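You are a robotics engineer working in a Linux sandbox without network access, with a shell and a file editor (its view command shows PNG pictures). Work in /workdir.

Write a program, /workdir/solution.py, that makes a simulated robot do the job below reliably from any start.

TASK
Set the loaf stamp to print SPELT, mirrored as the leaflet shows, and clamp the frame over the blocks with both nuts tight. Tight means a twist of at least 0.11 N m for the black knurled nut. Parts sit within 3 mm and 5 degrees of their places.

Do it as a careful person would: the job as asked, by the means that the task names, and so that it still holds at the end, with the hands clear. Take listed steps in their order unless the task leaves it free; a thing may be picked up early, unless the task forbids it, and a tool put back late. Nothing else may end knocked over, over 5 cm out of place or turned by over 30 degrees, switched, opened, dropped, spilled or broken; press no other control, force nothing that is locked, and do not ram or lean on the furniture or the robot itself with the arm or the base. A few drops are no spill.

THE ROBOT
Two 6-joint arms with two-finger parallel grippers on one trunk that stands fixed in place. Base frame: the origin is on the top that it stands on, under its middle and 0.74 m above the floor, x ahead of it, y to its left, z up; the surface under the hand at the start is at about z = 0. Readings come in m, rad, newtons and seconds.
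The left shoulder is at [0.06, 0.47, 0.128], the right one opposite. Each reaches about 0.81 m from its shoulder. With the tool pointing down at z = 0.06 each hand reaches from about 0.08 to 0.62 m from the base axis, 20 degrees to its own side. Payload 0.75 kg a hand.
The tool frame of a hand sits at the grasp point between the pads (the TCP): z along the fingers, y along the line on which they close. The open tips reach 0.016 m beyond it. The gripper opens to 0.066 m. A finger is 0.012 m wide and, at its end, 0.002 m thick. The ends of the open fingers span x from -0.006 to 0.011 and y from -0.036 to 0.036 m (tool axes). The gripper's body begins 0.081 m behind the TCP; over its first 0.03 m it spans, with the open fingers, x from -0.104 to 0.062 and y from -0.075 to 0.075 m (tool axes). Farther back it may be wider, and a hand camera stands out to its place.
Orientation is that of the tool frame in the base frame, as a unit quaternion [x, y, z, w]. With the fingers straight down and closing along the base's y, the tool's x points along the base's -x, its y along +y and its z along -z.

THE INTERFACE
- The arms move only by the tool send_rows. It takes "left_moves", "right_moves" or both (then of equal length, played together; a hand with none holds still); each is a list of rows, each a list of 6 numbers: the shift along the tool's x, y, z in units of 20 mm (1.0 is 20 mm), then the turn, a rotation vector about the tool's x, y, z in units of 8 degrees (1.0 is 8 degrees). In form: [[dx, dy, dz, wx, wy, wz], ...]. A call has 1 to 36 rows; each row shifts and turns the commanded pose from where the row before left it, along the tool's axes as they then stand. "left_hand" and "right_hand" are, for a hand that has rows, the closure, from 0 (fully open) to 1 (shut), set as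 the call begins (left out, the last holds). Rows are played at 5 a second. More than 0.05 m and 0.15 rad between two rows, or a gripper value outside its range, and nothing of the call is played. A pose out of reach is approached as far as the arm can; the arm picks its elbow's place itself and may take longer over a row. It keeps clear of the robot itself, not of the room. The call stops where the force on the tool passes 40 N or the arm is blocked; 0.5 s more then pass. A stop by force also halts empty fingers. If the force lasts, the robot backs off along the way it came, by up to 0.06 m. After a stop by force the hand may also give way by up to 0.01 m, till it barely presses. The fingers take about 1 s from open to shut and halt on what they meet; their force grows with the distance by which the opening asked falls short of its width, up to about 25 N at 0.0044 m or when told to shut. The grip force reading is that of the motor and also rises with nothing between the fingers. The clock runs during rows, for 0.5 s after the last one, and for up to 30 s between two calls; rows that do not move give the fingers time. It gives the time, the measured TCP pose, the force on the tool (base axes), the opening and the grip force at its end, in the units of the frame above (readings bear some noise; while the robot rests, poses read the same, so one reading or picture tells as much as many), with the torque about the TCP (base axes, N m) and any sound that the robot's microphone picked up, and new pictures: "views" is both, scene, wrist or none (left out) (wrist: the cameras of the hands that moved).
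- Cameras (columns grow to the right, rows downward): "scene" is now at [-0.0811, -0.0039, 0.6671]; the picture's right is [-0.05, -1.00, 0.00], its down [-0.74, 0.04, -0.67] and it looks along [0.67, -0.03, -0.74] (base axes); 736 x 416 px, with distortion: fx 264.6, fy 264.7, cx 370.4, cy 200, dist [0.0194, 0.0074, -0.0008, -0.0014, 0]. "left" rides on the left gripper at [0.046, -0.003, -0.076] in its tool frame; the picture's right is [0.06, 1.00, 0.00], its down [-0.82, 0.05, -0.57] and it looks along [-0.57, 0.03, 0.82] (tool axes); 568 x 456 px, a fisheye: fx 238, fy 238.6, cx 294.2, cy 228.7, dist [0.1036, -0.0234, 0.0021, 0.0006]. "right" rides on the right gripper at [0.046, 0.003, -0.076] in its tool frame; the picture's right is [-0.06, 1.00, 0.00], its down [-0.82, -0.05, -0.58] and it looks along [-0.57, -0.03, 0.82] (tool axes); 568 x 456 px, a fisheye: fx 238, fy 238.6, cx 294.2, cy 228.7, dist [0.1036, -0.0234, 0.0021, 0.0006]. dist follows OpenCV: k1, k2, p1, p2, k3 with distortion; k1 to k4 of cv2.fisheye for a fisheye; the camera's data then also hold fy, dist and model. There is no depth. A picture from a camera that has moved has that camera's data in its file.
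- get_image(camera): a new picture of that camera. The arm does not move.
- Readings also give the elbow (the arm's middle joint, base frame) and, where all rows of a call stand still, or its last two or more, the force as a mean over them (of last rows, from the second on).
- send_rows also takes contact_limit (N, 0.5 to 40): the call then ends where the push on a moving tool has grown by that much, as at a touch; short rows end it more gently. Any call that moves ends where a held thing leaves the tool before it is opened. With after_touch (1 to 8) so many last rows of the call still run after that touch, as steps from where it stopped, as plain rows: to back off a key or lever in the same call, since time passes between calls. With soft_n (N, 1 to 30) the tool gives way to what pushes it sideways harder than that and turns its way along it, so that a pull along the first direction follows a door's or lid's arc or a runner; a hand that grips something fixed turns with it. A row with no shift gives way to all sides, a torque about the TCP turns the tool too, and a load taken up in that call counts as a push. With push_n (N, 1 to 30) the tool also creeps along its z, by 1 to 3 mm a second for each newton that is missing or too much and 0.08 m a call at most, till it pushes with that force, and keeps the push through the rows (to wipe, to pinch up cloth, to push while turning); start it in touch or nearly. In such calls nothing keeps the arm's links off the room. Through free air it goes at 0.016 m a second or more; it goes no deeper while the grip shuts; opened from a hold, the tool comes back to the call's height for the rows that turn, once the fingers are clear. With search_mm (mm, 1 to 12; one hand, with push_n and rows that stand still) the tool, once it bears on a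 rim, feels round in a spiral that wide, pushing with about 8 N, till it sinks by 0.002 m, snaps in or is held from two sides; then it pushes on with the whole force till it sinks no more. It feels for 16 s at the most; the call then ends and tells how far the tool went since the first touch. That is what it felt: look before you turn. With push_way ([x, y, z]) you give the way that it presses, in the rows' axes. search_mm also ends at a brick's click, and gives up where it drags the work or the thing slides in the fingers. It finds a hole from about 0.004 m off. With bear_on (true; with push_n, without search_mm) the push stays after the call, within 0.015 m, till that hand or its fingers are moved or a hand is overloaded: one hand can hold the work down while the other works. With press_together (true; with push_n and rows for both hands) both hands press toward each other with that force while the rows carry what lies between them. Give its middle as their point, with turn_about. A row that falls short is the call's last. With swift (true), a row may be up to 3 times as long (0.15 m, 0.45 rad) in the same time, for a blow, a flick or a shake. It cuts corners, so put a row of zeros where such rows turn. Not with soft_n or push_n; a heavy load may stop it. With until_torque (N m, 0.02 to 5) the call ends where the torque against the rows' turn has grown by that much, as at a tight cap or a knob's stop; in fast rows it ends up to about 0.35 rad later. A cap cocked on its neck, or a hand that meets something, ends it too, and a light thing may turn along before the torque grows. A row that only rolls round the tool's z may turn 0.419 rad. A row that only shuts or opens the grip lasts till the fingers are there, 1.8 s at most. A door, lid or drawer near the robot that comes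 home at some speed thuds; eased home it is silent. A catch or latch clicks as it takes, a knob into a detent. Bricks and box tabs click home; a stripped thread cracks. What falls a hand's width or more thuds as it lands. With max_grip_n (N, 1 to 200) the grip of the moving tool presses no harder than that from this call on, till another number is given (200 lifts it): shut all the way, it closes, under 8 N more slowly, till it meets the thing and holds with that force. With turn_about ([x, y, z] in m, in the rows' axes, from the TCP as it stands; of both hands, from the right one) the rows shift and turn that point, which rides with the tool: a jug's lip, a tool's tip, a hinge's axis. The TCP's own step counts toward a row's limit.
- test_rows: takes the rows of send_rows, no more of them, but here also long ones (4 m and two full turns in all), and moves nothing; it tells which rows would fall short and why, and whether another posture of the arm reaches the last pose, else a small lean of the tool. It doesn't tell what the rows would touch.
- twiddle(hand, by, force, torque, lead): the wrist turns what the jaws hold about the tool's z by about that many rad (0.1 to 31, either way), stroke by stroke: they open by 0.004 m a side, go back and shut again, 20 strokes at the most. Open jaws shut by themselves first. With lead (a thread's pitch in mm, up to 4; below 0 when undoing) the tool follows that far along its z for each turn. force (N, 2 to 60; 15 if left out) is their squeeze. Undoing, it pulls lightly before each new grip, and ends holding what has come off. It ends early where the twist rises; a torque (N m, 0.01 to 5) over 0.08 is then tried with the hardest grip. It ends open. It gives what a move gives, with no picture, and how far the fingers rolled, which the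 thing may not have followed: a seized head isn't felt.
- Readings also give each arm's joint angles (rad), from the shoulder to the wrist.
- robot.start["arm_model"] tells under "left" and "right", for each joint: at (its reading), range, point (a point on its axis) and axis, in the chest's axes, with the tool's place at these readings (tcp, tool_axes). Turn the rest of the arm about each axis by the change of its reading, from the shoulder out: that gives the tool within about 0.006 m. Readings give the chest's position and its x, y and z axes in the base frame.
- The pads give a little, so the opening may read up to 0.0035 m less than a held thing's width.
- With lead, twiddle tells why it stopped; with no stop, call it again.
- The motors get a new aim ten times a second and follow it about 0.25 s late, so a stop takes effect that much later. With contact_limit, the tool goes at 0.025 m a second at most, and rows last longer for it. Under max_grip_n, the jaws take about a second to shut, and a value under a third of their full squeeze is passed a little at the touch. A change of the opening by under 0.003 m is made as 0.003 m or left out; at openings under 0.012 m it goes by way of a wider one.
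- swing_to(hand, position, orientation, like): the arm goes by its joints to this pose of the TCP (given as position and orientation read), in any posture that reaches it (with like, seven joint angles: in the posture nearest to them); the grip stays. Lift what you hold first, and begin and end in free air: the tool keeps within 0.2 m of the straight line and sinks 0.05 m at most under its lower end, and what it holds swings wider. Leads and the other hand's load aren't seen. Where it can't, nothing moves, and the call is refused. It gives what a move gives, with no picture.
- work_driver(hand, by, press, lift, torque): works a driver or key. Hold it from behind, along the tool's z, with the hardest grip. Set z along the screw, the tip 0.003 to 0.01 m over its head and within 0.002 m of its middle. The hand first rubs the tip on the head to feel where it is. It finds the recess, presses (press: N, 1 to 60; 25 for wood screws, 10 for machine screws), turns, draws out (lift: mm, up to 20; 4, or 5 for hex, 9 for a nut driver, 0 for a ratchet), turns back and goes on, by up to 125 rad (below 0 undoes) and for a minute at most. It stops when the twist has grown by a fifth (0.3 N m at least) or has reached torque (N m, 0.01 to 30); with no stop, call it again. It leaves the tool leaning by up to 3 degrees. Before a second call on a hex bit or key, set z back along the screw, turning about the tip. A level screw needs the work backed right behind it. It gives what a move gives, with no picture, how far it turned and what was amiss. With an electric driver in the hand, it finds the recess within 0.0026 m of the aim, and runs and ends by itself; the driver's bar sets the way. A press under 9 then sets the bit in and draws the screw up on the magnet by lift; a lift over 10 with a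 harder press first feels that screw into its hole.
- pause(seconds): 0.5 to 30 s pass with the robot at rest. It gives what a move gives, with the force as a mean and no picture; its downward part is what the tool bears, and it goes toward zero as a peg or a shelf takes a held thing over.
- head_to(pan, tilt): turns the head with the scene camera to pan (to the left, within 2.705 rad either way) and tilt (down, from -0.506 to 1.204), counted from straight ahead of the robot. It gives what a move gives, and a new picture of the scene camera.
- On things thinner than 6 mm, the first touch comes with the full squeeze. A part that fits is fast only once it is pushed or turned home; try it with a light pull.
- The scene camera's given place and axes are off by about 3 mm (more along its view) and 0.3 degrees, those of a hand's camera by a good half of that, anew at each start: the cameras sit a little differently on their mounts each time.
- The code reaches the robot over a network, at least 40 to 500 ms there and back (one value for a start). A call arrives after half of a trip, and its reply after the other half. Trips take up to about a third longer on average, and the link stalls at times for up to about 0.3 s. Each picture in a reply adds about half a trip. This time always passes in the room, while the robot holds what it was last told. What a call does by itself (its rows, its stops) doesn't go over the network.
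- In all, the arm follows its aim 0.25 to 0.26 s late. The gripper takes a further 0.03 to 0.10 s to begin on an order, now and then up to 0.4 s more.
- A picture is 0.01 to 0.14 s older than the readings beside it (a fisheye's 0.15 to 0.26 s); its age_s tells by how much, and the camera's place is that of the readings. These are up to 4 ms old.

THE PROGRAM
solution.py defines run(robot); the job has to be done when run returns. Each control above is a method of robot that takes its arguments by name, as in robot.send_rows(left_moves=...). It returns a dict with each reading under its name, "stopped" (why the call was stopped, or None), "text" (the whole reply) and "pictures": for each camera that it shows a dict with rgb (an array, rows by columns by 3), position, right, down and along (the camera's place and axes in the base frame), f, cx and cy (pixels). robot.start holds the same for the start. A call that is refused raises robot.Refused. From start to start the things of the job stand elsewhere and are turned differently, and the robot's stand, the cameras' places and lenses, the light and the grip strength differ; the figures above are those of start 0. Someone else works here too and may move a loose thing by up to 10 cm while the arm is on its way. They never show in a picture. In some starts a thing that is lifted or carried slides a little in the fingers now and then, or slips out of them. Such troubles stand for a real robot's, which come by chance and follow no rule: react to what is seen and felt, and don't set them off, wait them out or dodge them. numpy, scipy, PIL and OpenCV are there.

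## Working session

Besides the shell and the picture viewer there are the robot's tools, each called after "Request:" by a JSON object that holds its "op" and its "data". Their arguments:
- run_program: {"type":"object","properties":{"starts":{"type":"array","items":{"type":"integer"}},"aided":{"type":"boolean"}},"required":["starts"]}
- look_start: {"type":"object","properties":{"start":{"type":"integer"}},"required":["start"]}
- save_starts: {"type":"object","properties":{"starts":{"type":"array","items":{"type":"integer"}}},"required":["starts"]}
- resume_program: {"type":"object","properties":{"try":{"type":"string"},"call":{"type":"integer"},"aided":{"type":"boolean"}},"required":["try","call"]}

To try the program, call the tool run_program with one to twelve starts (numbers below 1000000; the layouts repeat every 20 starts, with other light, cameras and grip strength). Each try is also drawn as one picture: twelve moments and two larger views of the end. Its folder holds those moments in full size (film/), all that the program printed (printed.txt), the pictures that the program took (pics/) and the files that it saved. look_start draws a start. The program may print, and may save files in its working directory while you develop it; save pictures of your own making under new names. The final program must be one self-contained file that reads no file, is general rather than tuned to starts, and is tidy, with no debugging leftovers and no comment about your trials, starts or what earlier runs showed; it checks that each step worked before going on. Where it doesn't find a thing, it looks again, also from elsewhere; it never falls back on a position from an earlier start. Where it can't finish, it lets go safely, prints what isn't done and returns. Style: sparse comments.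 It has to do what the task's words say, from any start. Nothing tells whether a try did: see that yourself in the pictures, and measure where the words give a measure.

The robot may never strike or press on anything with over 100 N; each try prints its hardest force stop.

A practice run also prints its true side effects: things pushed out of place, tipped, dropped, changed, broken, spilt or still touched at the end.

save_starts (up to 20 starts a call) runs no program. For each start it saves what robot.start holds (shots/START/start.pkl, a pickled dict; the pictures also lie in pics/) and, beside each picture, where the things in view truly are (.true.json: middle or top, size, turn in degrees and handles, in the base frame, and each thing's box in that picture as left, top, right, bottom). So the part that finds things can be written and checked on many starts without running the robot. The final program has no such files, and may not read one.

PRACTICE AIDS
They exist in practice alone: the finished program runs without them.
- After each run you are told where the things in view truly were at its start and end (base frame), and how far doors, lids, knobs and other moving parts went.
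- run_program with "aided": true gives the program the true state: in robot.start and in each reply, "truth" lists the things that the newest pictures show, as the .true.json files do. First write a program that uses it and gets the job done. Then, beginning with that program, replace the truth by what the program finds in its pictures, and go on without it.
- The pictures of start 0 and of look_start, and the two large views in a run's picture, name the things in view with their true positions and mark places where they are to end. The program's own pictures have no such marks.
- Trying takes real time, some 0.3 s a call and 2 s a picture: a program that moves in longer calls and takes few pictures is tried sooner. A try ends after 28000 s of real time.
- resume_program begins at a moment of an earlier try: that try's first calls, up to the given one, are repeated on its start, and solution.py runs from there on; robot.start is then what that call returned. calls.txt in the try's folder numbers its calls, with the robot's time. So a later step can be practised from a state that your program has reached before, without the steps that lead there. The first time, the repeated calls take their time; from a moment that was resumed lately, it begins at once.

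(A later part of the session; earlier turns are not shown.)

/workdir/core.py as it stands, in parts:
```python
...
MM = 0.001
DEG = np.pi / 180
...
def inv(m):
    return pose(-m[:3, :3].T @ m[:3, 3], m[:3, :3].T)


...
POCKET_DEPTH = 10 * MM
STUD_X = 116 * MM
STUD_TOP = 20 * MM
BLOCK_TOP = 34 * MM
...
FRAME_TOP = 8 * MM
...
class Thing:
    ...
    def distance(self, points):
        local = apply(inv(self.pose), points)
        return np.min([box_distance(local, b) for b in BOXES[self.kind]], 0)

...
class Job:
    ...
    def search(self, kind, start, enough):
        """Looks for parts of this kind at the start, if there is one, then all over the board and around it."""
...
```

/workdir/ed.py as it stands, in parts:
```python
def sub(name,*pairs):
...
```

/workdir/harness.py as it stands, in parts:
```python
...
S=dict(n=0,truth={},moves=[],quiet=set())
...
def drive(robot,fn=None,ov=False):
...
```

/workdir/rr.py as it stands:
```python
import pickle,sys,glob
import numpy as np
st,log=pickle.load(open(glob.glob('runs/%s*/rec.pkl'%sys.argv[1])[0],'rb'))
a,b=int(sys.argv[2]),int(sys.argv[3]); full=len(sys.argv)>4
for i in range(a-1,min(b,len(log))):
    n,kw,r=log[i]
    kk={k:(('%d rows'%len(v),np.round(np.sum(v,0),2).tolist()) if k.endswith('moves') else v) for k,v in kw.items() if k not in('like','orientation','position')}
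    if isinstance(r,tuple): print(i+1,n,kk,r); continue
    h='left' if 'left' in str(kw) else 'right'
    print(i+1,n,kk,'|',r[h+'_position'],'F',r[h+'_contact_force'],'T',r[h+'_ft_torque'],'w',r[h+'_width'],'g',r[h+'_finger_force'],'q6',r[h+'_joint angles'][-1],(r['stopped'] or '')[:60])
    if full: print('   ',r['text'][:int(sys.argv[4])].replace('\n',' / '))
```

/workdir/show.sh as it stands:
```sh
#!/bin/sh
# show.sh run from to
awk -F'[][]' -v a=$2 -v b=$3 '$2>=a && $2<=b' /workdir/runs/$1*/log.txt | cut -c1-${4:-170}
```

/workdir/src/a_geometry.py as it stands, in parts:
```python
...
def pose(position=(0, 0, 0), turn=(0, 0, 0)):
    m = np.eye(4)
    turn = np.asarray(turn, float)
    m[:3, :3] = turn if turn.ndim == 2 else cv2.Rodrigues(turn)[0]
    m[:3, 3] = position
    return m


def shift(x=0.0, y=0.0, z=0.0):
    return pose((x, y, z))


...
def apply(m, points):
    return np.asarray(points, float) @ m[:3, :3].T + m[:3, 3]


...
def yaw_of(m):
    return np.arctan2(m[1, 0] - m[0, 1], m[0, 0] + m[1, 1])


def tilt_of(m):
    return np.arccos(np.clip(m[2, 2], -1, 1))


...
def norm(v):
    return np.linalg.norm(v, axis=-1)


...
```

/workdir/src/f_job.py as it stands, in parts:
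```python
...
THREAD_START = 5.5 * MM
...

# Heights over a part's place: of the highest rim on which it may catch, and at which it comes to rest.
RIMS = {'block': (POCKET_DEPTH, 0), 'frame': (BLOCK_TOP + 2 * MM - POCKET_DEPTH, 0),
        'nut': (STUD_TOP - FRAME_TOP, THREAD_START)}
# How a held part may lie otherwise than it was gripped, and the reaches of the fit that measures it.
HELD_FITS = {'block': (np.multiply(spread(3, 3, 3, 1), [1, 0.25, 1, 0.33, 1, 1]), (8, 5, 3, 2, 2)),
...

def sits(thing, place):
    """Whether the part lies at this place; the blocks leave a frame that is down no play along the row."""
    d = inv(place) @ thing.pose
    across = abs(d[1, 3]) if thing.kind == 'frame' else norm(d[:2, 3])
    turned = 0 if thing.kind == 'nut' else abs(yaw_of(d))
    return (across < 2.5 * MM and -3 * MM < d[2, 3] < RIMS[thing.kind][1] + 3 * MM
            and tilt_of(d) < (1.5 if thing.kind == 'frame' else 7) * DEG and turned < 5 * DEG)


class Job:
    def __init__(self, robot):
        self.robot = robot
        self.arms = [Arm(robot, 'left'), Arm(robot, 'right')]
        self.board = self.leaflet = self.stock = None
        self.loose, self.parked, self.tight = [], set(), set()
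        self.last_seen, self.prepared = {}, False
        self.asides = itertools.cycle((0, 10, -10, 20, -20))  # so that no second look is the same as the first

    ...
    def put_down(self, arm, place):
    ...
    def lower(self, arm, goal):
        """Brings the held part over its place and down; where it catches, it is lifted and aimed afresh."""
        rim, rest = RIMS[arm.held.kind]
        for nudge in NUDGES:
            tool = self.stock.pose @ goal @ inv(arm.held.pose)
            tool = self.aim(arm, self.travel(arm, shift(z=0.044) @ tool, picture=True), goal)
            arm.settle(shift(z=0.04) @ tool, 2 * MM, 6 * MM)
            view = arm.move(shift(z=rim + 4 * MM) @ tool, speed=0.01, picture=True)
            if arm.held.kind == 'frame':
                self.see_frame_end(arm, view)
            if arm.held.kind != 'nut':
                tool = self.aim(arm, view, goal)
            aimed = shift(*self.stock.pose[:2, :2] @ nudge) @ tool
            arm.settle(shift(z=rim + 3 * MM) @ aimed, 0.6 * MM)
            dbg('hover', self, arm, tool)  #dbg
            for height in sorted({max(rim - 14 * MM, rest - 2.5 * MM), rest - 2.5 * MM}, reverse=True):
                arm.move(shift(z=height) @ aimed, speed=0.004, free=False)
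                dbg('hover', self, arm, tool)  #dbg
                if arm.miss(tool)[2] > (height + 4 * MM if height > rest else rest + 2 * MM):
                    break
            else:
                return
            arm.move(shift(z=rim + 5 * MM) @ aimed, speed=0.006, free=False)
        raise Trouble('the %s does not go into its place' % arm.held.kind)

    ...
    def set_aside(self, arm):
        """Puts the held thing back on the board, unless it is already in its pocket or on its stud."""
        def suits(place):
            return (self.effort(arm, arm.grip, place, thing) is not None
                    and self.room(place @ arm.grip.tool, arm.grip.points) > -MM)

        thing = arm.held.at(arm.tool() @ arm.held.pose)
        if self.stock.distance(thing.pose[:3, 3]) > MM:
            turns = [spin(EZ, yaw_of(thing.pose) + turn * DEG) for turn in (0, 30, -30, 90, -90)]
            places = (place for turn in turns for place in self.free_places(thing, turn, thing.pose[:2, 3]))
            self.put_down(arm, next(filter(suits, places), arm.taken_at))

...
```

```bash
cd /workdir && ./show.sh 034_start3 192 232 150 | grep -v hyp; python3 rr.py 034_start3 200 214 | cut -c1-200
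```

```text
[193]   grip w 25.7 miss [0.9 0.4 2.1]
[194]   held 0.70  [-0.4  0.6 -0.4][-0.2 -0.1  0. ] black knur d[ 0.6 -4.9 -1.1] yaw 66.2 tilt 0.8/1
[194]   stock 0.93 326 [ 4.2 -0.1  0.3][ 0.3 -0.1 -0. ] walnut sta d[ 0.7 -6.5  0.3] yaw 0.0 tilt 0.3/0
[197] INJECT drop nut row 1 of 5 [0.3705, -0.0555, 0.0864] [([0.364, 0.068, 0.038], -90.0, 0), ([0.364, -0.048, 0.065], 114.0, 0), ([0.518, -0.273, 0.
[197] PRINT the right arm stopped: injected drop
[197] PRINT the nut slipped from the fingers
[201] spots []
[205]   EXAMINED nut [365. -53.  65.] 4 (None, 'black knur d[ 0.8 -3.6 -0.3] yaw -46.9 tilt 5.0/0')
[205] PLAN nut None at [365. -51.  58.] right turn 210 lean 0 cost 0.0 to [365. -54.  52.] final
[206]   see nut None 0.76  True black knur d[ 1.2 -5.5  0.3] yaw -46.9 tilt 5.1/0
[211]   grip w 25.3 miss [ 1.  -1.  -0.8]
[212]   held 0.25  [ 0.3 -1.8  3.5][ 0.5  0.3 -0. ] black knur d[-0.6 -4.9  5.2] yaw -45.7 tilt 0.7/7
[212] PRINT the nut in the hand is not made out
[213] PRINT the right arm stopped: stopped in row 11 (right hand): the force on the tool passed its limit at 40 N (the readings are from after the sto
[219] spots []
[223]   EXAMINED nut [ 334. -134.   65.] 4 (None, 'black knur d[ 1.  -4.4  1.4] yaw -10.4 tilt 7.0/0')
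[224]   stock 0.91 553 [3.2 0.8 0.4][ 0.3  0.  -0.1] walnut sta d[ 0.9 -6.4  0.4] yaw -0.3 tilt 0.3/0
[224]   stock 0.91 551 [0.  0.  0.4][ 0.3  0.  -0. ] walnut sta d[ 0.9 -6.4  0.4] yaw -0.3 tilt 0.3/0
[224]   see nut None 0.55  True black knur d[ 1.1 -6.2  1.2] yaw -19.3 tilt 0.3/0
[224]   SEATED ('nut', 1) [0.1 0.1 6.4][ 0.  0. -0.]
[231]   stroke [-0.3  0.4 -0.4][ 0.  -0.  34.8] w 25.1 T 0.02 
200 send_rows {'right_moves': ('7 rows', [0.09, -0.06, -2.02, 0.0, 0.0, 0.04])} | [0.3697, -0.0561, 0.1259] F [-3.3, -3.6, -2.9] T [0.09, -0.01, -0.02] w 0.0319 g 0.0 q6 -0.59 
201 send_rows {'right_moves': ('19 rows', [-0.3, -0.37, -1.33, 0.91, -0.74, 11.31]), 'views': 'wrist', 'right_hand': 0.0} | [0.3856, -0.056, 0.1548] F [-4.7, -5.9, -3.3] T [0.13, -0.14, 0.02] w 0.066 
202 send_rows {'right_moves': ('23 rows', [1.22, -0.37, 0.3, -3.88, -1.05, -16.35]), 'views': 'wrist', 'right_hand': 0.0} | [0.3855, -0.0783, 0.1449] F [7.4, 5.6, 1.0] T [-0.09, 0.14, 0.12] w 0.066 g 
203 send_rows {'right_moves': ('23 rows', [0.54, 1.93, 0.17, 5.2, -0.52, 9.97]), 'views': 'wrist', 'right_hand': 0.0} | [0.3457, -0.0807, 0.1404] F [2.8, 5.9, 1.8] T [-0.21, 0.1, -0.12] w 0.066 g 0.1 
204 send_rows {'right_moves': ('13 rows', [-2.86, 0.13, 0.73, 0.11, 5.05, -0.28]), 'views': 'wrist', 'right_hand': 0.0} | [0.3917, -0.0406, 0.1503] F [-3.2, -2.3, -2.3] T [0.13, -0.12, -0.04] w 0.066 
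205 send_rows {'right_moves': ('18 rows', [1.96, -0.32, -0.83, 2.68, -3.31, 11.13]), 'views': 'wrist', 'right_hand': 0.0} | [0.3439, -0.0403, 0.1561] F [1.8, 8.8, 2.0] T [-0.13, 0.06, -0.08] w 0.066 g
206 send_rows {'right_moves': ('24 rows', [-0.72, -0.43, 2.19, -3.3, 1.63, -17.68]), 'views': 'wrist', 'right_hand': 0.0} | [0.3698, -0.0557, 0.1257] F [1.0, 1.2, 0.4] T [-0.08, -0.01, -0.02] w 0.066 
207 send_rows {'right_moves': ('6 rows', [0.19, 0.11, 1.53, -0.03, -0.02, -0.03]), 'right_hand': 0.4545454545454545} | [0.3681, -0.0579, 0.0896] F [5.0, 5.9, 0.5] T [-0.13, 0.15, 0.0] w 0.0361 g 0.0 q
208 send_rows {'right_moves': ('5 rows', [0.01, -0.0, -0.05, 0.01, -0.01, 0.0])} | [0.3687, -0.0585, 0.0937] F [1.4, 1.4, -1.1] T [0.12, -0.08, 0.05] w 0.0361 g 0.1 q6 -0.73 
209 send_rows {'right_moves': ('6 rows', [-0.08, 0.0, 1.18, -0.0, -0.0, -0.02])} | [0.368, -0.0567, 0.0689] F [-1.9, -0.6, -1.2] T [-0.02, -0.06, 0.01] w 0.0361 g 0.1 q6 -0.728 
210 send_rows {'right_moves': ('5 rows', [0.01, 0.0, 0.0, 0.0, -0.0, 0.0])} | [0.3697, -0.0562, 0.0693] F [1.6, 2.7, -1.4] T [0.05, -0.06, 0.01] w 0.0361 g 0.0 q6 -0.728 
211 send_rows {'right_moves': ('4 rows', [0.0, 0.0, 0.0, 0.0, 0.0, 0.0]), 'right_hand': 1.0} | [0.37, -0.0575, 0.0696] F [4.1, 3.2, -0.1] T [-0.05, 0.33, 0.03] w 0.0253 g 33.3 q6 -0.726 
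212 send_rows {'right_moves': ('6 rows', [0.13, -0.05, -1.9, -0.23, 0.61, 0.96]), 'views': 'wrist'} | [0.3675, -0.0575, 0.1011] F [-5.8, -6.8, -10.5] T [0.07, -0.37, 0.06] w 0.0251 g 32.9 q6 -0.585 
213 send_rows {'right_moves': ('13 rows', [3.68, 1.32, 3.87, -0.05, 0.01, -0.14])} | [0.338, -0.138, 0.0664] F [-6.8, -6.2, -6.3] T [0.19, -0.26, -0.01] w 0.0251 g 33.0 q6 -0.637 stopped in row 11 (ri
214 swing_to {'hand': 'right'} | [0.3375, -0.1381, 0.0665] F [-2.7, -3.2, -6.0] T [0.16, -0.19, 0.03] w 0.0251 g 32.5 q6 -0.637 
```

```bash
cd /workdir && cat > hov.py <<'E'
import glob,re,sys,collections,numpy as np
R=collections.defaultdict(list)
for f in sorted(glob.glob('runs/*/log.txt')):
    if f[5:8]<sys.argv[1]: continue
    kind=None; seq=[]
    L=open(f).read().split('\n')
    for i,l in enumerate(L):
        m=re.search(r'PLAN (\w+)',l)
        if m: kind=m[1]
        m=re.search(r'hover \[([^\]]*)\]',l)
        if m and 'hover' in L[i-1] and 'hover' not in L[i+1]: R[kind].append((float(m[1].split()[2]),f[5:-8]))
for k,v in R.items():
    z=np.array([x[0] for x in v]); print(k,len(z),np.percentile(z,[0,5,25,50,75,90,95,100]).round(1),sorted(v)[-6:])
E
python3 hov.py 028
```

```text
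block 232 [-2.8 -1.2 -0.3 -0.1  0.1  0.5  2.4  8.8] [(8.1, '032_start12'), (8.3, '034_start13'), (8.4, '028_start4'), (8.5, '028_start16'), (8.6, '028_start14'), (8.8, '034_start3')]
frame 23 [-0.3 -0.1  0.4  0.5  0.8  1.4  1.6  1.7] [(0.9, '032_start12'), (1.0, '028_start3'), (1.3, '032_start2'), (1.4, '028_start4'), (1.6, '032_start6'), (1.7, '030_start10')]
nut 65 [ 2.7  4.4  5.1  5.6  7.2 10.2 10.7 11.4] [(10.4, '028_start16'), (10.5, '028_start8'), (10.8, '028_start14'), (10.9, '032_start2'), (11.2, '028_start4'), (11.4, '028_start8')]
```

```bash
cd /workdir && cat >> hov.py <<'E'
print(sorted(x[0] for x in R['nut'])); print([x for x in R['nut'] if 6.5<x[0]<9.8])
E
python3 hov.py 027 | tail -2; sed -n '/checkpoint 2/,/stroke/p' runs/028_start8/log.txt | cut -c1-150 | head -30
```

```text
[2.7, 4.2, 4.3, 4.4, 4.4, 4.6, 4.7, 4.8, 4.8, 4.8, 4.9, 5.0, 5.0, 5.0, 5.0, 5.0, 5.1, 5.2, 5.2, 5.2, 5.3, 5.3, 5.3, 5.3, 5.4, 5.4, 5.5, 5.5, 5.5, 5.5, 5.6, 5.6, 5.6, 5.6, 5.6, 5.6, 5.7, 5.8, 5.8, 5.9, 6.1, 6.2, 6.3, 6.3, 6.4, 6.4, 6.4, 6.5, 6.5, 6.5, 6.7, 7.1, 7.1, 7.1, 7.2, 7.2, 7.4, 8.2, 8.8, 9.6, 9.7, 9.9, 10.0, 10.1, 10.2, 10.4, 10.5, 10.8, 10.9, 11.2, 11.4]
[(7.1, '027_start15'), (7.4, '028_start12'), (6.7, '028_start12'), (7.1, '028_start14'), (7.2, '028_start16'), (8.8, '028_start4'), (7.2, '028_start4'), (7.1, '028_start8'), (9.7, '032_start2'), (8.2, '032_start6'), (9.6, '033_start19')]
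[132] checkpoint 2
[132] PLAN nut None at [500. -83.  12.] right turn 90 lean 15 cost 0.0 to [257.   6.  12.] RELAY
[134]   see nut None 0.95  True black knur d[ 4.1  6.  -0.5] yaw -4.0 tilt 0.0/0
[137]   grip w 25.9 miss [-0.5 -0.2  1.6]
[141] PLAN nut None at [257.   6.  12.] left turn 270 lean 0 cost 0.0 to [368.  10.  52.] final
[143]   see nut None 1.00  True black knur d[ 3.3  5.7 -0.5] yaw -4.1 tilt 0.0/0
[146]   grip w 25.9 miss [-0.2 -0.2  1.3]
[147]   held 0.66  [-0.   0.2 -0. ][-0.1  0.3 -0. ] black knur d[ 3.7  7.  -0.9] yaw -4.1 tilt 0.6/0
[147]   stock 0.87 254 [ 0.8  0.9 -0.7][-0.1 -0.1  0.1] walnut sta d[ 4.3  6.2 -0.7] yaw 0.1 tilt 0.1/0
[151]   hover [ 0.4 -0.1 14. ][-0.1  0.   0. ] F [4.3, -7.6, 0.5]
[152]   hover [-0.1  0.5 10.5][-0.2 -0.   0. ] F [-5.6, 7.2, 0.0]
[154]   held 0.71  [-0.1  0.   0. ][-0.1  0.4 -0. ] black knur d[ 4.2  6.7 -1.3] yaw -4.1 tilt 0.3/0
[154]   stock 0.99 169 [-0.2 -0.4 -1.1][-0.1 -0.  -0.1] walnut sta d[ 3.9  6.5 -1.1] yaw -0.0 tilt 0.1/0
[159]   hover [-0.1 -0.6 15.1][-0.   0.1 -0.1] F [-7.0, 8.4, -3.8]
[160]   hover [ 0.7  0.3 11.4][-0.5 -0.6 -0.1] F [-6.5, 9.9, -1.2]
[162]   held 0.72  [-0.  0.  0.][-0.1  0.3  0. ] black knur d[ 4.   6.4 -0.5] yaw -3.8 tilt 0.2/1
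[162]   stock 0.96 234 [-0.   0.2 -0.4][-0.1 -0.   0. ] walnut sta d[ 4.1  6.5 -0.4] yaw 0.0 tilt 0.1/0
[169]   hover [-0.2 -1.3 15.7][-0.1  0.1  0. ] F [0.5, -1.5, -1.2]
[170]   hover [ 0.1 -0.6 10.2][-0.2 -0.2  0.1] F [3.5, -3.3, 8.0]
[172]   held 0.68  [0.  0.1 0. ][0.1 0.2 0. ] black knur d[ 3.9  6.5 -1. ] yaw -5.0 tilt 0.3/3
[172]   stock 0.98 169 [-0.4 -0.3 -2.1][-0.1  0.  -0. ] walnut sta d[ 3.8  6.9 -2.1] yaw -0.0 tilt 0.1/0
[176]   hover [-0.2  1.  15.3][0. 0. 0.] F [-5.3, 8.3, -4.1]
[177]   hover [0.4 0.8 7.1][-0.5 -0.3  0. ] F [-1.6, 0.9, 1.9]
[180]   stock 0.94 263 [ 0.2  0.3 -0.9][-0.  -0.1  0. ] walnut sta d[ 4.1  6.7 -0.9] yaw 0.0 tilt 0.1/0
[180]   stock 0.94 264 [-0.   0.  -0.9][-0.  -0.1 -0. ] walnut sta d[ 4.1  6.7 -0.9] yaw 0.0 tilt 0.1/0
[180]   see nut None 0.42  False black knur d[ 3.5  3.7 -6.2] yaw 30.0 tilt 0.1/0
[180]   SEATED ('nut', 1) None
[181]   stock 0.88 477 [ 0.1  0.5 -0.5][ 0.2  0.  -0. ] walnut sta d[ 4.5  6.6 -0.5] yaw -0.0 tilt 0.2/0
[181]   see nut None 0.78  True black knur d[ 9.3  6.5 -6. ] yaw 30.0 tilt 0.2/0
[181]   SEATED ('nut', 1) [4.8 1.  0. ][-0. -0.  0.]
```

```bash
cd /workdir && for r in 032_start6:8.2 028_start4:8.8 033_start19:9.6 032_start2:9.7; do grep -h -B3 -A4 "hover \[[^]]* ${r#*:}\]" runs/${r%:*}/log.txt | grep -A7 -B1 'held.*black' | head -8 | cut -c1-140; echo; done
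```

```text
[305]   held 0.59  [-0.3 -0.3  0.3][ 0.1  0.1 -0. ] black knur d[ 3.1 -2.6 -1.5] yaw -85.9 tilt 0.2/0
[305]   stock 0.82 396 [-0.8 -1.1  0.2][-0.2 -0.3 -0.1] walnut sta d[ 2.6 -3.5  0.2] yaw -0.2 tilt 0.3/0
[312]   hover [-0.5  0.  15.1][-0.   0.1 -0.2] F [-2.8, 2.3, -1.8]
[313]   hover [ 0.7 -0.6  8.2][-0.2 -0.2 -0. ] F [-0.8, -0.1, 3.0]
[315]   held 0.61  [-0.1  0.1  0.2][ 0. -0.  0.] black knur d[ 2.6 -2.9 -0.8] yaw -86.0 tilt 0.1/0
[315]   stock 0.83 315 [0.  0.2 0.5][-0.1 -0.4 -0. ] walnut sta d[ 2.8 -2.6  0.5] yaw -0.2 tilt 0.4/0
[322]   hover [ 0.3 -0.2 14.6][-0.  -0.1  0. ] F [1.7, -1.6, -1.1]
[323]   hover [ 0.1 -0.4  5.6][-0. -0.  0.] F [0.5, -0.4, 5.1]

[204]   held 0.66  [-0.  -0.1 -0.2][0.5 0.1 0. ] black knur d[ 2.9 -1.4  1.1] yaw 12.2 tilt 0.5/5
[204]   stock 0.87 265 [ 0.6  0.1 -0.5][-0.   0.4  0.1] walnut sta d[ 2.6  0.1 -0.5] yaw 0.3 tilt 0.4/0
[212]   hover [-0.4 -0.2 15.6][ 0.  -0.   0.3] F [-2.9, -3.4, -2.4]
[213]   hover [-0.2  0.5  8.8][ 0. -0. -0.] F [3.6, 5.0, 9.4]
[215]   held 0.71  [ 0.1  0.4 -0.2][0.5 0.2 0. ] black knur d[ 2.1 -0.7  0.1] yaw 12.3 tilt 0.5/5
[215]   stock 0.84 455 [-0.4  0.3  0.1][0.1 0.4 0.1] walnut sta d[2.9 0.4 0.1] yaw 0.3 tilt 0.4/0
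[220]   hover [ 0.  -1.7 14.9][ 0.  -0.1  0.2] F [2.7, 3.3, 0.0]
[221]   hover [-0.7  0.1  7.2][ 0.4 -0.   0. ] F [3.2, 3.4, 4.5]

[311]   held 0.63  [ 0.  -0.1 -0.4][ 0.1 -0.   0. ] black knur d[ 1.7  2.8 -0.7] yaw 66.3 tilt 0.2/0
[311]   stock 0.89 322 [-1.2  1.   0.1][-0.3 -0.2 -0.2] walnut sta d[2.6 3.3 0.1] yaw -0.1 tilt 0.3/0
[313]   hover [-0.1  0.2 16.5][ 0.   0.1 -0.1] F [-1.6, 2.3, -2.0]
[314]   hover [ 0.7 -0.8  9.6][-0.1 -0.2  0. ] F [-0.8, 0.0, 11.5]
[316]   held 0.62  [-0.  -0.1 -0.1][ 0.1  0.1 -0. ] black knur d[ 2.1  2.5 -1.4] yaw 67.1 tilt 0.1/1
[316]   stock 0.89 321 [ 0.  -0.2  0.4][-0.3 -0.2 -0.1] walnut sta d[2.4 3.3 0.4] yaw -0.1 tilt 0.4/0
[318]   hover [-0.1  0.2 15.3][ 0.1 -0.1 -0.1] F [-3.2, 2.5, -1.6]
[319]   hover [ 0.1 -0.4  4.8][0.  0.2 0.1] F [-1.5, -0.7, 4.1]

[296]   held 0.63  [ 0.  -0.4 -0.4][ 0.1 -0.2 -0. ] black knur d[14.4  6.8 -0.8] yaw 44.7 tilt 0.2/1
[296]   stock 0.87 316 [0.6 0.6 1.1][ 0.3 -0.6 -0. ] walnut sta d[14.6  5.3  1.1] yaw -0.4 tilt 0.7/0
[297]   hover [-0.1 -0.5 16.3][0.1 0.  0.1] F [0.3, -0.5, -1.8]
[298]   hover [ 0.5 -0.6  9.7][-0.2 -0.2  0.2] F [-0.9, 1.3, 11.0]
[300]   held 0.63  [-0.  0.  0.][ 0.1 -0.2 -0. ] black knur d[13.5  6.1 -1.7] yaw 44.7 tilt 0.3/2
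[300]   stock 0.87 316 [ 0.1 -0.7  0.8][ 0.2 -0.6 -0. ] walnut sta d[13.9  5.2  0.8] yaw -0.4 tilt 0.6/0
[301]   hover [-0.  -1.  15.9][ 0. -0.  0.] F [-0.7, 0.0, -1.6]
[302]   hover [ 1.5 -3.5 10.9][-0.7 -0.5 -0.1] F [3.6, -2.9, 12.9]
```

```bash
cd /workdir && python3 - <<'E'
from ed import sub
sub('f_job.py',
("# Heights over a part's place:","# How a held part may lie"),
'''# Heights over a part's place: of the highest rim on which it may catch, at which it comes to rest,
# and below which it counts as in.
RIMS = {'block': (POCKET_DEPTH, 0, 2 * MM), 'frame': (BLOCK_TOP + 2 * MM - POCKET_DEPTH, 0, 2 * MM),
        'nut': (STUD_TOP - FRAME_TOP, THREAD_START, 9 * MM)}
''',
("def sits(thing, place):","class Job:"),
'''def sits(thing, place):
    """Whether the part lies at this place. The blocks fix a frame along the row, and its stud a nut."""
    d = inv(place) @ thing.pose
    if not -3 * MM < d[2, 3] < RIMS[thing.kind][2] + MM:
        return False
    if thing.kind == 'nut':
        return norm(d[:2, 3]) < 8 * MM and tilt_of(d) < 20 * DEG
    off, tilt = (abs(d[1, 3]), 1.5) if thing.kind == 'frame' else (norm(d[:2, 3]), 7)
    return off < 2.5 * MM and tilt_of(d) < tilt * DEG and abs(yaw_of(d)) < 5 * DEG


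''',
"rim, rest = RIMS[arm.held.kind]","rim, rest, inside = RIMS[arm.held.kind]",
"if height > rest else rest + 2 * MM):","if height > rest else inside):",
'''        """Puts the held thing back on the board, unless it is already in its pocket or on its stud."""
''','''        """Puts the held thing back on the board. A nut over its stud goes down there: its thread may have caught."""
''',
"""        if self.stock.distance(thing.pose[:3, 3]) > MM:
""",
"""        local = apply(inv(self.stock.pose), thing.pose[:3, 3])
        if thing.kind == 'nut' and norm(np.abs(local[:2]) - [STUD_X, 0]) < 10 * MM:
            self.put_down(arm, shift(z=FRAME_TOP + THREAD_START + 2 * MM - local[2]) @ thing.pose)
        elif self.stock.distance(thing.pose[:3, 3]) > MM:
""")
E
./build.sh
cat > faulty2.py <<'E'
import sys
sys.path.insert(0,'/workdir')
import harness as H, core as c, numpy as np
def run(robot):
    g=np.random.default_rng(int(robot.start['pictures']['scene']['rgb'].sum())%100000+2)
    F=[dict(what='drop',name='frame',calls=1,at=g.uniform(.6,.85))]
    F+=[dict(what='drop',name='nut',calls=k,at=g.random()) for k in (g.choice([1,2]),g.choice([3,4]),g.choice([5,6,7]))]
    H.S['faults']=F
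    H.drive(robot)
    for l in H.OUT:
        if 'INJECT' in l: print(l[:40],l[-110:])
E
cp faulty2.py solution.py
```

```text
(no output)
```

Request:
{"op": "run_program", "data": {"starts": [23,25,34,30,37,29], "aided": true}}

```text
start 23: the program ran to its end; ended at 1317 s after 464 calls; force stops 0; side effects: none; picture: runs/035_start23/film.png
truly, at the start (base frame, m): walnut stamp stock middle [0.365, 0.07, 0.038], turned -90.0 degrees; letter-p block middle [0.31, 0.27, 0.031], turned -90.0 degrees; wheat-ear block middle [0.398, 0.241, 0.031], turned 85.0 degrees; letter-t block middle [0.404, 0.363, 0.03], turned 76.0 degrees; letter-l block middle [0.31, -0.13, 0.03], turned -88.0 degrees; wheat-ear block middle [0.318, -0.242, 0.031], turned 170.0 degrees; letter-s block middle [0.418, -0.295, 0.031], turned -25.0 degrees; letter-e block middle [0.441, 0.315, 0.03], turned 84.0 degrees; keeper frame middle [0.49, 0.136, 0.016], turned 96.0 degrees; black knurled nut middle [0.363, -0.185, 0.019], turned 114.0 degrees; black knurled nut middle [0.518, -0.273, 0.019], turned -9.0 degrees; letter-y block middle [0.39, -0.13, 0.031], turned -94.0 degrees; loaf stamp board middle [0.37, 0.07, 0.006], turned -90.0 degrees; letter-o block middle [0.31, 0.335, 0.031], turned -93.0 degrees; loaf stamp leaflet middle [0.645, -0.17, 0.133], turned -90.0 degrees
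truly, at the end (base frame, m): walnut stamp stock middle [0.363, 0.066, 0.038], turned -91.0 degrees; letter-p block middle [0.363, 0.039, 0.053], turned -91.0 degrees; wheat-ear block middle [0.365, 0.15, 0.053], turned -91.0 degrees; letter-t block middle [0.364, 0.122, 0.052], turned -91.0 degrees; letter-l block middle [0.363, 0.095, 0.052], turned -91.0 degrees; wheat-ear block middle [0.362, -0.017, 0.053], turned -91.0 degrees; letter-s block middle [0.362, 0.01, 0.053], turned -91.0 degrees; letter-e block middle [0.363, 0.067, 0.052], turned -91.0 degrees; keeper frame middle [0.363, 0.067, 0.048], turned 89.0 degrees; black knurled nut middle [0.361, -0.05, 0.058], turned 20.0 degrees; black knurled nut middle [0.365, 0.182, 0.058], turned -147.0 degrees; letter-o block middle [0.31, 0.335, 0.031], turned -93.0 degrees; letter-y block middle [0.39, -0.13, 0.031], turned -94.0 degrees; loaf stamp board middle [0.37, 0.07, 0.006], turned -90.0 degrees; napkin middle [0.548, -0.566, 0.026], its own corners [[0.475, -0.494, 0.001], [0.531, -0.617, 0.001], [0.5, -0.658, 0.01], [0.69, -0.5, 0.003]], 23% lying open; dark trug handle middle [0.425, 0.69, 0.008], turned -90.0 degrees
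the left arm stopped: injected drop
the frame slipped from the fingers
the right arm stopped: injected drop
the nut slipped from the fingers
the right arm stopped: injected drop
the nut slipped from the fingers
the right arm stopped: injected drop
the nut slipped from the fingers
The stamp is set and clamped.
calls 456 t 1316.5 cpu 97 10:29 9:43 8:60 7:76 6:89 5:100 4:126 3:139 2:168 1:339 0:455
[146] INJECT drop frame row 9 of 16 [0.3 [146] INJECT drop frame row 9 of 16 [0.3633, 0.0575, 0.1243] [([0.391, 0.083, 0.064], 95.0, 38)]
[174] INJECT drop nut row 2 of 14 [0.370 185] [([0.365, 0.07, 0.038], -90.0, 0), ([0.362, -0.185, 0.019], 108.0, 0), ([0.518, -0.273, 0.019], -9.0, 0)]
[184] INJECT drop nut row 1 of 7 [0.3703 846] [([0.365, 0.07, 0.038], -90.0, 0), ([0.365, -0.046, 0.064], 102.0, 0), ([0.518, -0.273, 0.019], -9.0, 0)]
[203] INJECT drop nut row 2 of 7 [0.3674 2] [([0.364, 0.067, 0.038], -91.0, 0), ([0.356, -0.049, 0.066], 100.0, 53), ([0.518, -0.273, 0.019], -9.0, 0)]

start 25: the program ran to its end; ended at 1193 s after 433 calls; force stops 0; side effects: none; picture: runs/035_start25/film.png
truly, at the start (base frame, m): walnut stamp stock middle [0.365, 0.17, 0.038], turned -90.0 degrees; letter-p block middle [0.31, 0.37, 0.031], turned -90.0 degrees; wheat-ear block middle [0.528, 0.308, 0.031], turned -90.0 degrees; letter-t block middle [0.429, 0.442, 0.03], turned 162.0 degrees; letter-l block middle [0.31, -0.03, 0.03], turned -88.0 degrees; wheat-ear block middle [0.324, -0.084, 0.031], turned -8.0 degrees; letter-s block middle [0.354, -0.186, 0.031], turned -105.0 degrees; letter-e block middle [0.431, 0.382, 0.03], turned -146.0 degrees; keeper frame middle [0.485, 0.14, 0.016], turned -90.0 degrees; black knurled nut middle [0.469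, -0.202, 0.019], turned -16.0 degrees; black knurled nut middle [0.5, -0.108, 0.019], turned -90.0 degrees; letter-y block middle [0.39, -0.03, 0.031], turned -94.0 degrees; loaf stamp board middle [0.37, 0.17, 0.006], turned -90.0 degrees; letter-o block middle [0.31, 0.435, 0.031], turned -93.0 degrees; loaf stamp leaflet middle [0.649, -0.045, 0.133], turned -90.0 degrees
truly, at the end (base frame, m): walnut stamp stock middle [0.365, 0.169, 0.038], turned -90.0 degrees; letter-p block middle [0.365, 0.141, 0.053], turned -90.0 degrees; wheat-ear block middle [0.366, 0.253, 0.053], turned -90.0 degrees; letter-t block middle [0.366, 0.225, 0.052], turned -90.0 degrees; letter-l block middle [0.366, 0.197, 0.052], turned -90.0 degrees; wheat-ear block middle [0.365, 0.086, 0.053], turned -90.0 degrees; letter-s block middle [0.365, 0.114, 0.053], turned -90.0 degrees; letter-e block middle [0.366, 0.169, 0.052], turned -91.0 degrees; keeper frame middle [0.366, 0.17, 0.048], turned -90.0 degrees; black knurled nut middle [0.364, 0.053, 0.058], turned -8.0 degrees; black knurled nut middle [0.366, 0.285, 0.058], turned -91.0 degrees; letter-o block middle [0.31, 0.435, 0.031], turned -93.0 degrees; loaf stamp board middle [0.37, 0.17, 0.006], turned -90.0 degrees; napkin middle [0.548, -0.466, 0.026], its own corners [[0.475, -0.394, 0.001], [0.531, -0.517, 0.001], [0.5, -0.558, 0.01], [0.69, -0.4, 0.003]], 23% lying open; letter-y block middle [0.39, -0.03, 0.031], turned -94.0 degrees
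the left arm stopped: injected drop
the frame slipped from the fingers
the fingers missed the nut
the right arm stopped: injected drop
the left arm stopped: injected drop
the nut slipped from the fingers
the left arm stopped: injected drop
the nut slipped from the fingers
The stamp is set and clamped.
calls 425 t 1193.0 cpu 91 10:28 9:41 8:65 7:87 6:98 5:109 4:130 3:143 2:177 1:325 0:424
[153] INJECT drop frame row 8 of 16 [0.3 [153] INJECT drop frame row 8 of 16 [0.3643, 0.1595, 0.1227] [([0.461, 0.156, 0.016], -90.0, 180)]
[194] INJECT drop nut row 2 of 7 [0.2567 [194] INJECT drop nut row 2 of 7 [0.2567, -0.0047, 0.0274] []
[211] INJECT drop nut row 9 of 14 [0.361 157] [([0.365, 0.17, 0.038], -90.0, 0), ([0.344, 0.041, 0.059], -12.0, 0), ([0.508, -0.206, 0.019], -72.0, 0)]
[226] INJECT drop nut row 2 of 7 [0.3627 0864] [([0.365, 0.17, 0.038], -90.0, 0), ([0.365, 0.054, 0.064], 13.0, 0), ([0.508, -0.206, 0.019], -72.0, 0)]

start 34: the program ran to its end; ended at 1710 s after 483 calls; force stops 0; side effects: none; picture: runs/035_start34/film.png
truly, at the start (base frame, m): walnut stamp stock middle [0.33, 0.156, 0.038], turned 96.0 degrees; letter-p block middle [0.31, 0.37, 0.031], turned -90.0 degrees; wheat-ear block middle [0.435, 0.378, 0.031], turned -38.0 degrees; letter-t block middle [0.456, 0.308, 0.03], turned -16.0 degrees; letter-l block middle [0.31, -0.03, 0.03], turned -88.0 degrees; wheat-ear block middle [0.31, -0.095, 0.031], turned 88.0 degrees; letter-s block middle [0.41, -0.155, 0.031], turned -101.0 degrees; letter-e block middle [0.508, 0.357, 0.03], turned 98.0 degrees; keeper frame middle [0.485, 0.14, 0.016], turned -90.0 degrees; black knurled nut middle [0.493, -0.167, 0.019], turned 165.0 degrees; black knurled nut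 middle [0.474, -0.064, 0.019], turned -67.0 degrees; letter-y block middle [0.39, -0.03, 0.031], turned -94.0 degrees; loaf stamp board middle [0.37, 0.17, 0.006], turned -90.0 degrees; loaf stamp leaflet middle [0.645, -0.07, 0.133], turned -90.0 degrees; letter-o block middle [0.31, 0.435, 0.031], turned -93.0 degrees
truly, at the end (base frame, m): walnut stamp stock middle [0.331, 0.156, 0.038], turned 96.0 degrees; letter-p block middle [0.329, 0.184, 0.053], turned 96.0 degrees; wheat-ear block middle [0.323, 0.239, 0.053], turned 96.0 degrees; letter-t block middle [0.337, 0.1, 0.052], turned 96.0 degrees; letter-l block middle [0.335, 0.128, 0.052], turned 96.0 degrees; wheat-ear block middle [0.339, 0.073, 0.053], turned 96.0 degrees; letter-s block middle [0.326, 0.211, 0.053], turned -85.0 degrees; letter-e block middle [0.332, 0.155, 0.052], turned 96.0 degrees; keeper frame middle [0.332, 0.156, 0.048], turned -84.0 degrees; black knurled nut middle [0.343, 0.04, 0.058], turned 152.0 degrees; black knurled nut middle [0.32, 0.271, 0.058], turned -95.0 degrees; letter-o block middle [0.31, 0.435, 0.031], turned -93.0 degrees; loaf stamp board middle [0.37, 0.17, 0.006], turned -90.0 degrees; napkin middle [0.548, -0.466, 0.026], its own corners [[0.475, -0.394, 0.001], [0.531, -0.517, 0.001], [0.5, -0.558, 0.01], [0.69, -0.4, 0.003]], 23% lying open; letter-y block middle [0.39, -0.03, 0.031], turned -94.0 degrees
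the left arm stopped: injected drop
the frame slipped from the fingers
the frame is not in sight
the right arm stopped: injected drop
the left arm stopped: injected drop
the nut slipped from the fingers
the right arm stopped: injected drop
the nut slipped from the fingers
The stamp is set and clamped.
calls 475 t 1709.7 cpu 278 10:29 9:44 8:57 7:79 6:89 5:101 4:118 3:135 2:236 1:354 0:474
[141] INJECT drop frame row 10 of 17 [0. [141] INJECT drop frame row 10 of 17 [0.3326, 0.1609, 0.1203] [([0.355, 0.155, 0.064], -88.0, 39)]
[247] INJECT drop nut row 1 of 7 [0.2439 305] [([0.33, 0.156, 0.038], 96.0, 0), ([0.493, -0.167, 0.019], 165.0, 0), ([0.254, -0.012, 0.019], -71.0, 0)]
[260] INJECT drop nut row 4 of 19 [0.265 226] [([0.33, 0.156, 0.038], 96.0, 0), ([0.493, -0.167, 0.019], 165.0, 0), ([0.256, -0.014, 0.019], -82.0, 0)]
[365] INJECT drop nut row 15 of 23 [0.24 0957] [([0.331, 0.156, 0.038], 95.0, 0), ([0.254, -0.013, 0.019], 165.0, 0), ([0.32, 0.271, 0.058], -95.0, 0)]

start 30: the program ran to its end; ended at 2797 s after 1108 calls; force stops 0; side effects: ls nut2 is still touched; picture: runs/035_start30/film.png
truly, at the start (base frame, m): walnut stamp stock middle [0.366, 0.061, 0.038], turned -90.0 degrees; letter-p block middle [0.31, 0.27, 0.031], turned -90.0 degrees; wheat-ear block middle [0.536, 0.296, 0.031], turned -95.0 degrees; letter-t block middle [0.447, 0.338, 0.03], turned 173.0 degrees; letter-l block middle [0.31, -0.13, 0.03], turned -88.0 degrees; wheat-ear block middle [0.31, -0.195, 0.031], turned 88.0 degrees; letter-s block middle [0.474, -0.23, 0.031], turned -175.0 degrees; letter-e block middle [0.498, 0.204, 0.03], turned 73.0 degrees; keeper frame middle [0.485, 0.04, 0.016], turned -90.0 degrees; black knurled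 nut middle [0.493, -0.294, 0.019], turned 129.0 degrees; black knurled nut middle [0.423, -0.239, 0.019], turned -67.0 degrees; letter-y block middle [0.39, -0.13, 0.031], turned -94.0 degrees; loaf stamp board middle [0.37, 0.07, 0.006], turned -90.0 degrees; letter-o block middle [0.31, 0.335, 0.031], turned -93.0 degrees; loaf stamp leaflet middle [0.645, -0.17, 0.133], turned -90.0 degrees
truly, at the end (base frame, m): walnut stamp stock middle [0.354, 0.073, 0.038], turned -93.0 degrees; letter-p block middle [0.353, 0.045, 0.053], turned -93.0 degrees; wheat-ear block middle [0.359, 0.157, 0.053], turned -93.0 degrees; letter-t block middle [0.357, 0.129, 0.052], turned -93.0 degrees; letter-l block middle [0.356, 0.101, 0.052], turned -93.0 degrees; wheat-ear block middle [0.35, -0.01, 0.053], turned -93.0 degrees; letter-s block middle [0.352, 0.018, 0.053], turned -93.0 degrees; letter-e block middle [0.355, 0.073, 0.052], turned -93.0 degrees; keeper frame middle [0.354, 0.074, 0.048], turned -93.0 degrees; black knurled nut middle [0.349, -0.043, 0.058], turned 105.0 degrees; black knurled nut middle [0.36, 0.188, 0.059], turned 62.0 degrees; loaf stamp board middle [0.37, 0.07, 0.006], turned -90.0 degrees; letter-o block middle [0.31, 0.335, 0.031], turned -93.0 degrees; letter-y block middle [0.39, -0.13, 0.031], turned -94.0 degrees; napkin middle [0.548, -0.566, 0.026], its own corners [[0.475, -0.494, 0.001], [0.531, -0.618, 0.001], [0.5, -0.659, 0.01], [0.69, -0.5, 0.003]], 23% lying open
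the left arm stopped: injected drop
the frame slipped from the fingers
the right arm stopped: injected drop
the nut slipped from the fingers
the nut is not where it was
the right arm stopped: injected drop
the nut is not where it was
the left arm stopped: injected drop
the nut does not get tight
the nut does not get tight
the nut does not get tight
the nut does not get tight
orkdir/core.py", line 887, in play
    self.note(self.robot.send_rows(**{self.hand + '_moves': rows}, **options))
              ~~~~~~~~~~~~~~~~~~~~^^^^^^^^^^^^^^^^^^^^^^^^^^^^^^^^^^^^^^^^^^^
  File "/workdir/harness.py", line 31, in call
    if S['n']>S.get('limit',1100): raise RuntimeError('call limit')
                                   ^^^^^^^^^^^^^^^^^^^^^^^^^^^^^^^^
RuntimeError: call limit

calls 1101 t 2797.0 cpu 115 10:29 9:43 8:55 7:71 6:86 5:102 4:144 3:170 2:210 1:368
[177] INJECT drop frame row 7 of 16 [0.3 [177] INJECT drop frame row 7 of 16 [0.3929, 0.0674, 0.1228] [([0.44, 0.048, 0.016], -91.0, 0)]
[219] INJECT drop nut row 2 of 7 [0.3703 4] [([0.366, 0.06, 0.038], -90.0, 0), ([0.493, -0.294, 0.019], 129.0, 0), ([0.375, -0.056, 0.066], -91.0, 69)]
[255] INJECT drop nut row 1 of 5 [0.3472 5] [([0.355, 0.074, 0.038], -93.0, 0), ([0.349, -0.041, 0.064], 125.0, 0), ([0.439, 0.327, 0.026], -85.0, 90)]
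[385] INJECT drop nut row 1 of 6 [0.2588 ] [([0.355, 0.074, 0.038], -93.0, 0), ([0.349, -0.042, 0.058], 104.0, 0), ([0.248, 0.01, 0.019], -135.0, 180)]

start 37: the program ran to its end; ended at 1049 s after 387 calls; force stops 0; side effects: none; picture: runs/035_start37/film.png
truly, at the start (base frame, m): walnut stamp stock middle [0.365, 0.07, 0.038], turned -90.0 degrees; letter-p block middle [0.31, 0.27, 0.031], turned -90.0 degrees; wheat-ear block middle [0.536, 0.253, 0.031], turned 117.0 degrees; letter-t block middle [0.37, 0.267, 0.03], turned 83.0 degrees; letter-l block middle [0.31, -0.13, 0.03], turned -88.0 degrees; wheat-ear block middle [0.307, -0.256, 0.031], turned -143.0 degrees; letter-s block middle [0.458, -0.132, 0.031], turned -162.0 degrees; letter-e block middle [0.45, 0.3, 0.03], turned 125.0 degrees; keeper frame middle [0.485, 0.04, 0.016], turned -90.0 degrees; black knurled nut middle [0.414, -0.246, 0.019], turned 53.0 degrees; black knurled nut middle [0.509, -0.178, 0.019], turned 148.0 degrees; letter-y block middle [0.39, -0.13, 0.031], turned -94.0 degrees; loaf stamp board middle [0.37, 0.07, 0.006], turned -90.0 degrees; letter-o block middle [0.31, 0.335, 0.031], turned -93.0 degrees; loaf stamp leaflet middle [0.645, -0.17, 0.133], turned -90.0 degrees
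truly, at the end (base frame, m): walnut stamp stock middle [0.365, 0.07, 0.038], turned -91.0 degrees; letter-p block middle [0.364, 0.043, 0.053], turned -91.0 degrees; wheat-ear block middle [0.365, 0.154, 0.053], turned -91.0 degrees; letter-t block middle [0.365, 0.126, 0.052], turned -91.0 degrees; letter-l block middle [0.365, 0.098, 0.052], turned -91.0 degrees; wheat-ear block middle [0.364, -0.013, 0.053], turned -91.0 degrees; letter-s block middle [0.364, 0.015, 0.053], turned -91.0 degrees; letter-e block middle [0.365, 0.071, 0.052], turned -91.0 degrees; keeper frame middle [0.365, 0.071, 0.048], turned -91.0 degrees; black knurled nut middle [0.366, 0.186, 0.058], turned 33.0 degrees; black knurled nut middle [0.363, -0.046, 0.058], turned 94.0 degrees; letter-o block middle [0.31, 0.335, 0.031], turned -93.0 degrees; letter-y block middle [0.39, -0.13, 0.031], turned -94.0 degrees; loaf stamp board middle [0.37, 0.07, 0.006], turned -90.0 degrees; napkin middle [0.548, -0.566, 0.026], its own corners [[0.475, -0.494, 0.001], [0.531, -0.617, 0.001], [0.5, -0.658, 0.01], [0.69, -0.5, 0.003]], 23% lying open; dark trug handle middle [0.425, 0.69, 0.008], turned -90.0 degrees
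the left arm stopped: injected drop
the frame slipped from the fingers
the right arm stopped: injected drop
the nut slipped from the fingers
the right arm stopped: injected drop
the right arm stopped: stopped in row 3 (right hand): the held thing left the tool; the commanded pose is now the measured one
the right arm stopped: injected drop
The stamp is set and clamped.
calls 379 t 1048.6 cpu 65 10:29 9:45 8:58 7:69 6:86 5:98 4:121 3:131 2:144 1:264 0:378
[138] INJECT drop frame row 10 of 16 [0. [138] INJECT drop frame row 10 of 16 [0.3645, 0.0763, 0.1062] [([0.365, 0.07, 0.048], -90.0, 0)]
[150] INJECT drop nut row 8 of 16 [0.407 176] [([0.365, 0.07, 0.038], -90.0, 0), ([0.414, -0.246, 0.019], 53.0, 0), ([0.446, -0.121, 0.019], 146.0, 0)]
[161] INJECT drop nut row 1 of 5 [0.3668 844] [([0.365, 0.07, 0.038], -90.0, 0), ([0.414, -0.246, 0.019], 53.0, 0), ([0.365, -0.046, 0.065], 155.0, 0)]
[273] INJECT drop nut row 1 of 6 [0.257, .0272] [([0.364, 0.07, 0.038], -91.0, 0), ([0.254, -0.01, 0.019], 51.0, 0), ([0.363, -0.046, 0.058], 94.0, 0)]

start 29: the program ran to its end; ended at 1422 s after 476 calls; force stops 0; side effects: none; picture: runs/035_start29/film.png
truly, at the start (base frame, m): walnut stamp stock middle [0.365, 0.07, 0.038], turned -90.0 degrees; letter-p block middle [0.31, 0.27, 0.031], turned -90.0 degrees; wheat-ear block middle [0.434, 0.254, 0.031], turned 155.0 degrees; letter-t block middle [0.524, 0.261, 0.03], turned 21.0 degrees; letter-l block middle [0.31, -0.13, 0.03], turned -88.0 degrees; wheat-ear block middle [0.313, -0.286, 0.031], turned -164.0 degrees; letter-s block middle [0.359, -0.262, 0.031], turned -168.0 degrees; letter-e block middle [0.38, 0.393, 0.03], turned -17.0 degrees; keeper frame middle [0.485, 0.04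, 0.016], turned -90.0 degrees; black knurled nut middle [0.403, -0.184, 0.019], turned -55.0 degrees; black knurled nut middle [0.514, -0.229, 0.019], turned 148.0 degrees; loaf stamp board middle [0.37, 0.07, 0.006], turned -90.0 degrees; letter-y block middle [0.39, -0.13, 0.031], turned -94.0 degrees; letter-o block middle [0.31, 0.335, 0.031], turned -93.0 degrees; loaf stamp leaflet middle [0.645, -0.17, 0.133], turned -90.0 degrees
truly, at the end (base frame, m): walnut stamp stock middle [0.365, 0.069, 0.038], turned -90.0 degrees; letter-p block middle [0.365, 0.041, 0.053], turned -90.0 degrees; wheat-ear block middle [0.366, 0.153, 0.053], turned -90.0 degrees; letter-t block middle [0.366, 0.125, 0.052], turned -90.0 degrees; letter-l block middle [0.365, 0.097, 0.052], turned -90.0 degrees; wheat-ear block middle [0.365, -0.015, 0.053], turned -90.0 degrees; letter-s block middle [0.365, 0.013, 0.053], turned -90.0 degrees; letter-e block middle [0.365, 0.069, 0.052], turned -90.0 degrees; keeper frame middle [0.365, 0.07, 0.048], turned -90.0 degrees; black knurled nut middle [0.365, -0.047, 0.058], turned -64.0 degrees; black knurled nut middle [0.366, 0.185, 0.058], turned 42.0 degrees; letter-o block middle [0.31, 0.335, 0.031], turned -93.0 degrees; letter-y block middle [0.39, -0.13, 0.031], turned -94.0 degrees; loaf stamp board middle [0.37, 0.07, 0.006], turned -90.0 degrees; napkin middle [0.548, -0.566, 0.026], its own corners [[0.475, -0.494, 0.001], [0.531, -0.617, 0.001], [0.5, -0.658, 0.01], [0.69, -0.5, 0.003]], 23% lying open; dark trug handle middle [0.425, 0.69, 0.008], turned -90.0 degrees
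the left arm stopped: injected drop
the frame slipped from the fingers
the right arm stopped: injected drop
the nut slipped from the fingers
the right arm stopped: injected drop
the nut slipped from the fingers
the right arm stopped: injected drop
The stamp is set and clamped.
calls 468 t 1421.3 cpu 96 10:29 9:45 8:64 7:82 6:94 5:109 4:142 3:162 2:200 1:344 0:467
[169] INJECT drop frame row 7 of 16 [0.3 [169] INJECT drop frame row 7 of 16 [0.3872, 0.0655, 0.1231] [([0.438, 0.054, 0.016], -90.0, 0)]
[207] INJECT drop nut row 1 of 5 [0.363, 9] [([0.365, 0.07, 0.038], -90.0, 0), ([0.367, -0.047, 0.066], -57.0, 30), ([0.514, -0.229, 0.019], 148.0, 0)]
[233] INJECT drop nut row 5 of 12 [0.333 18] [([0.365, 0.07, 0.038], -90.0, 0), ([0.283, -0.019, 0.019], -47.0, 0), ([0.514, -0.229, 0.019], 148.0, 0)]
[243] INJECT drop nut row 2 of 7 [0.3609 76] [([0.365, 0.07, 0.038], -90.0, 0), ([0.365, -0.046, 0.064], -45.0, 0), ([0.514, -0.229, 0.019], 148.0, 0)]
```

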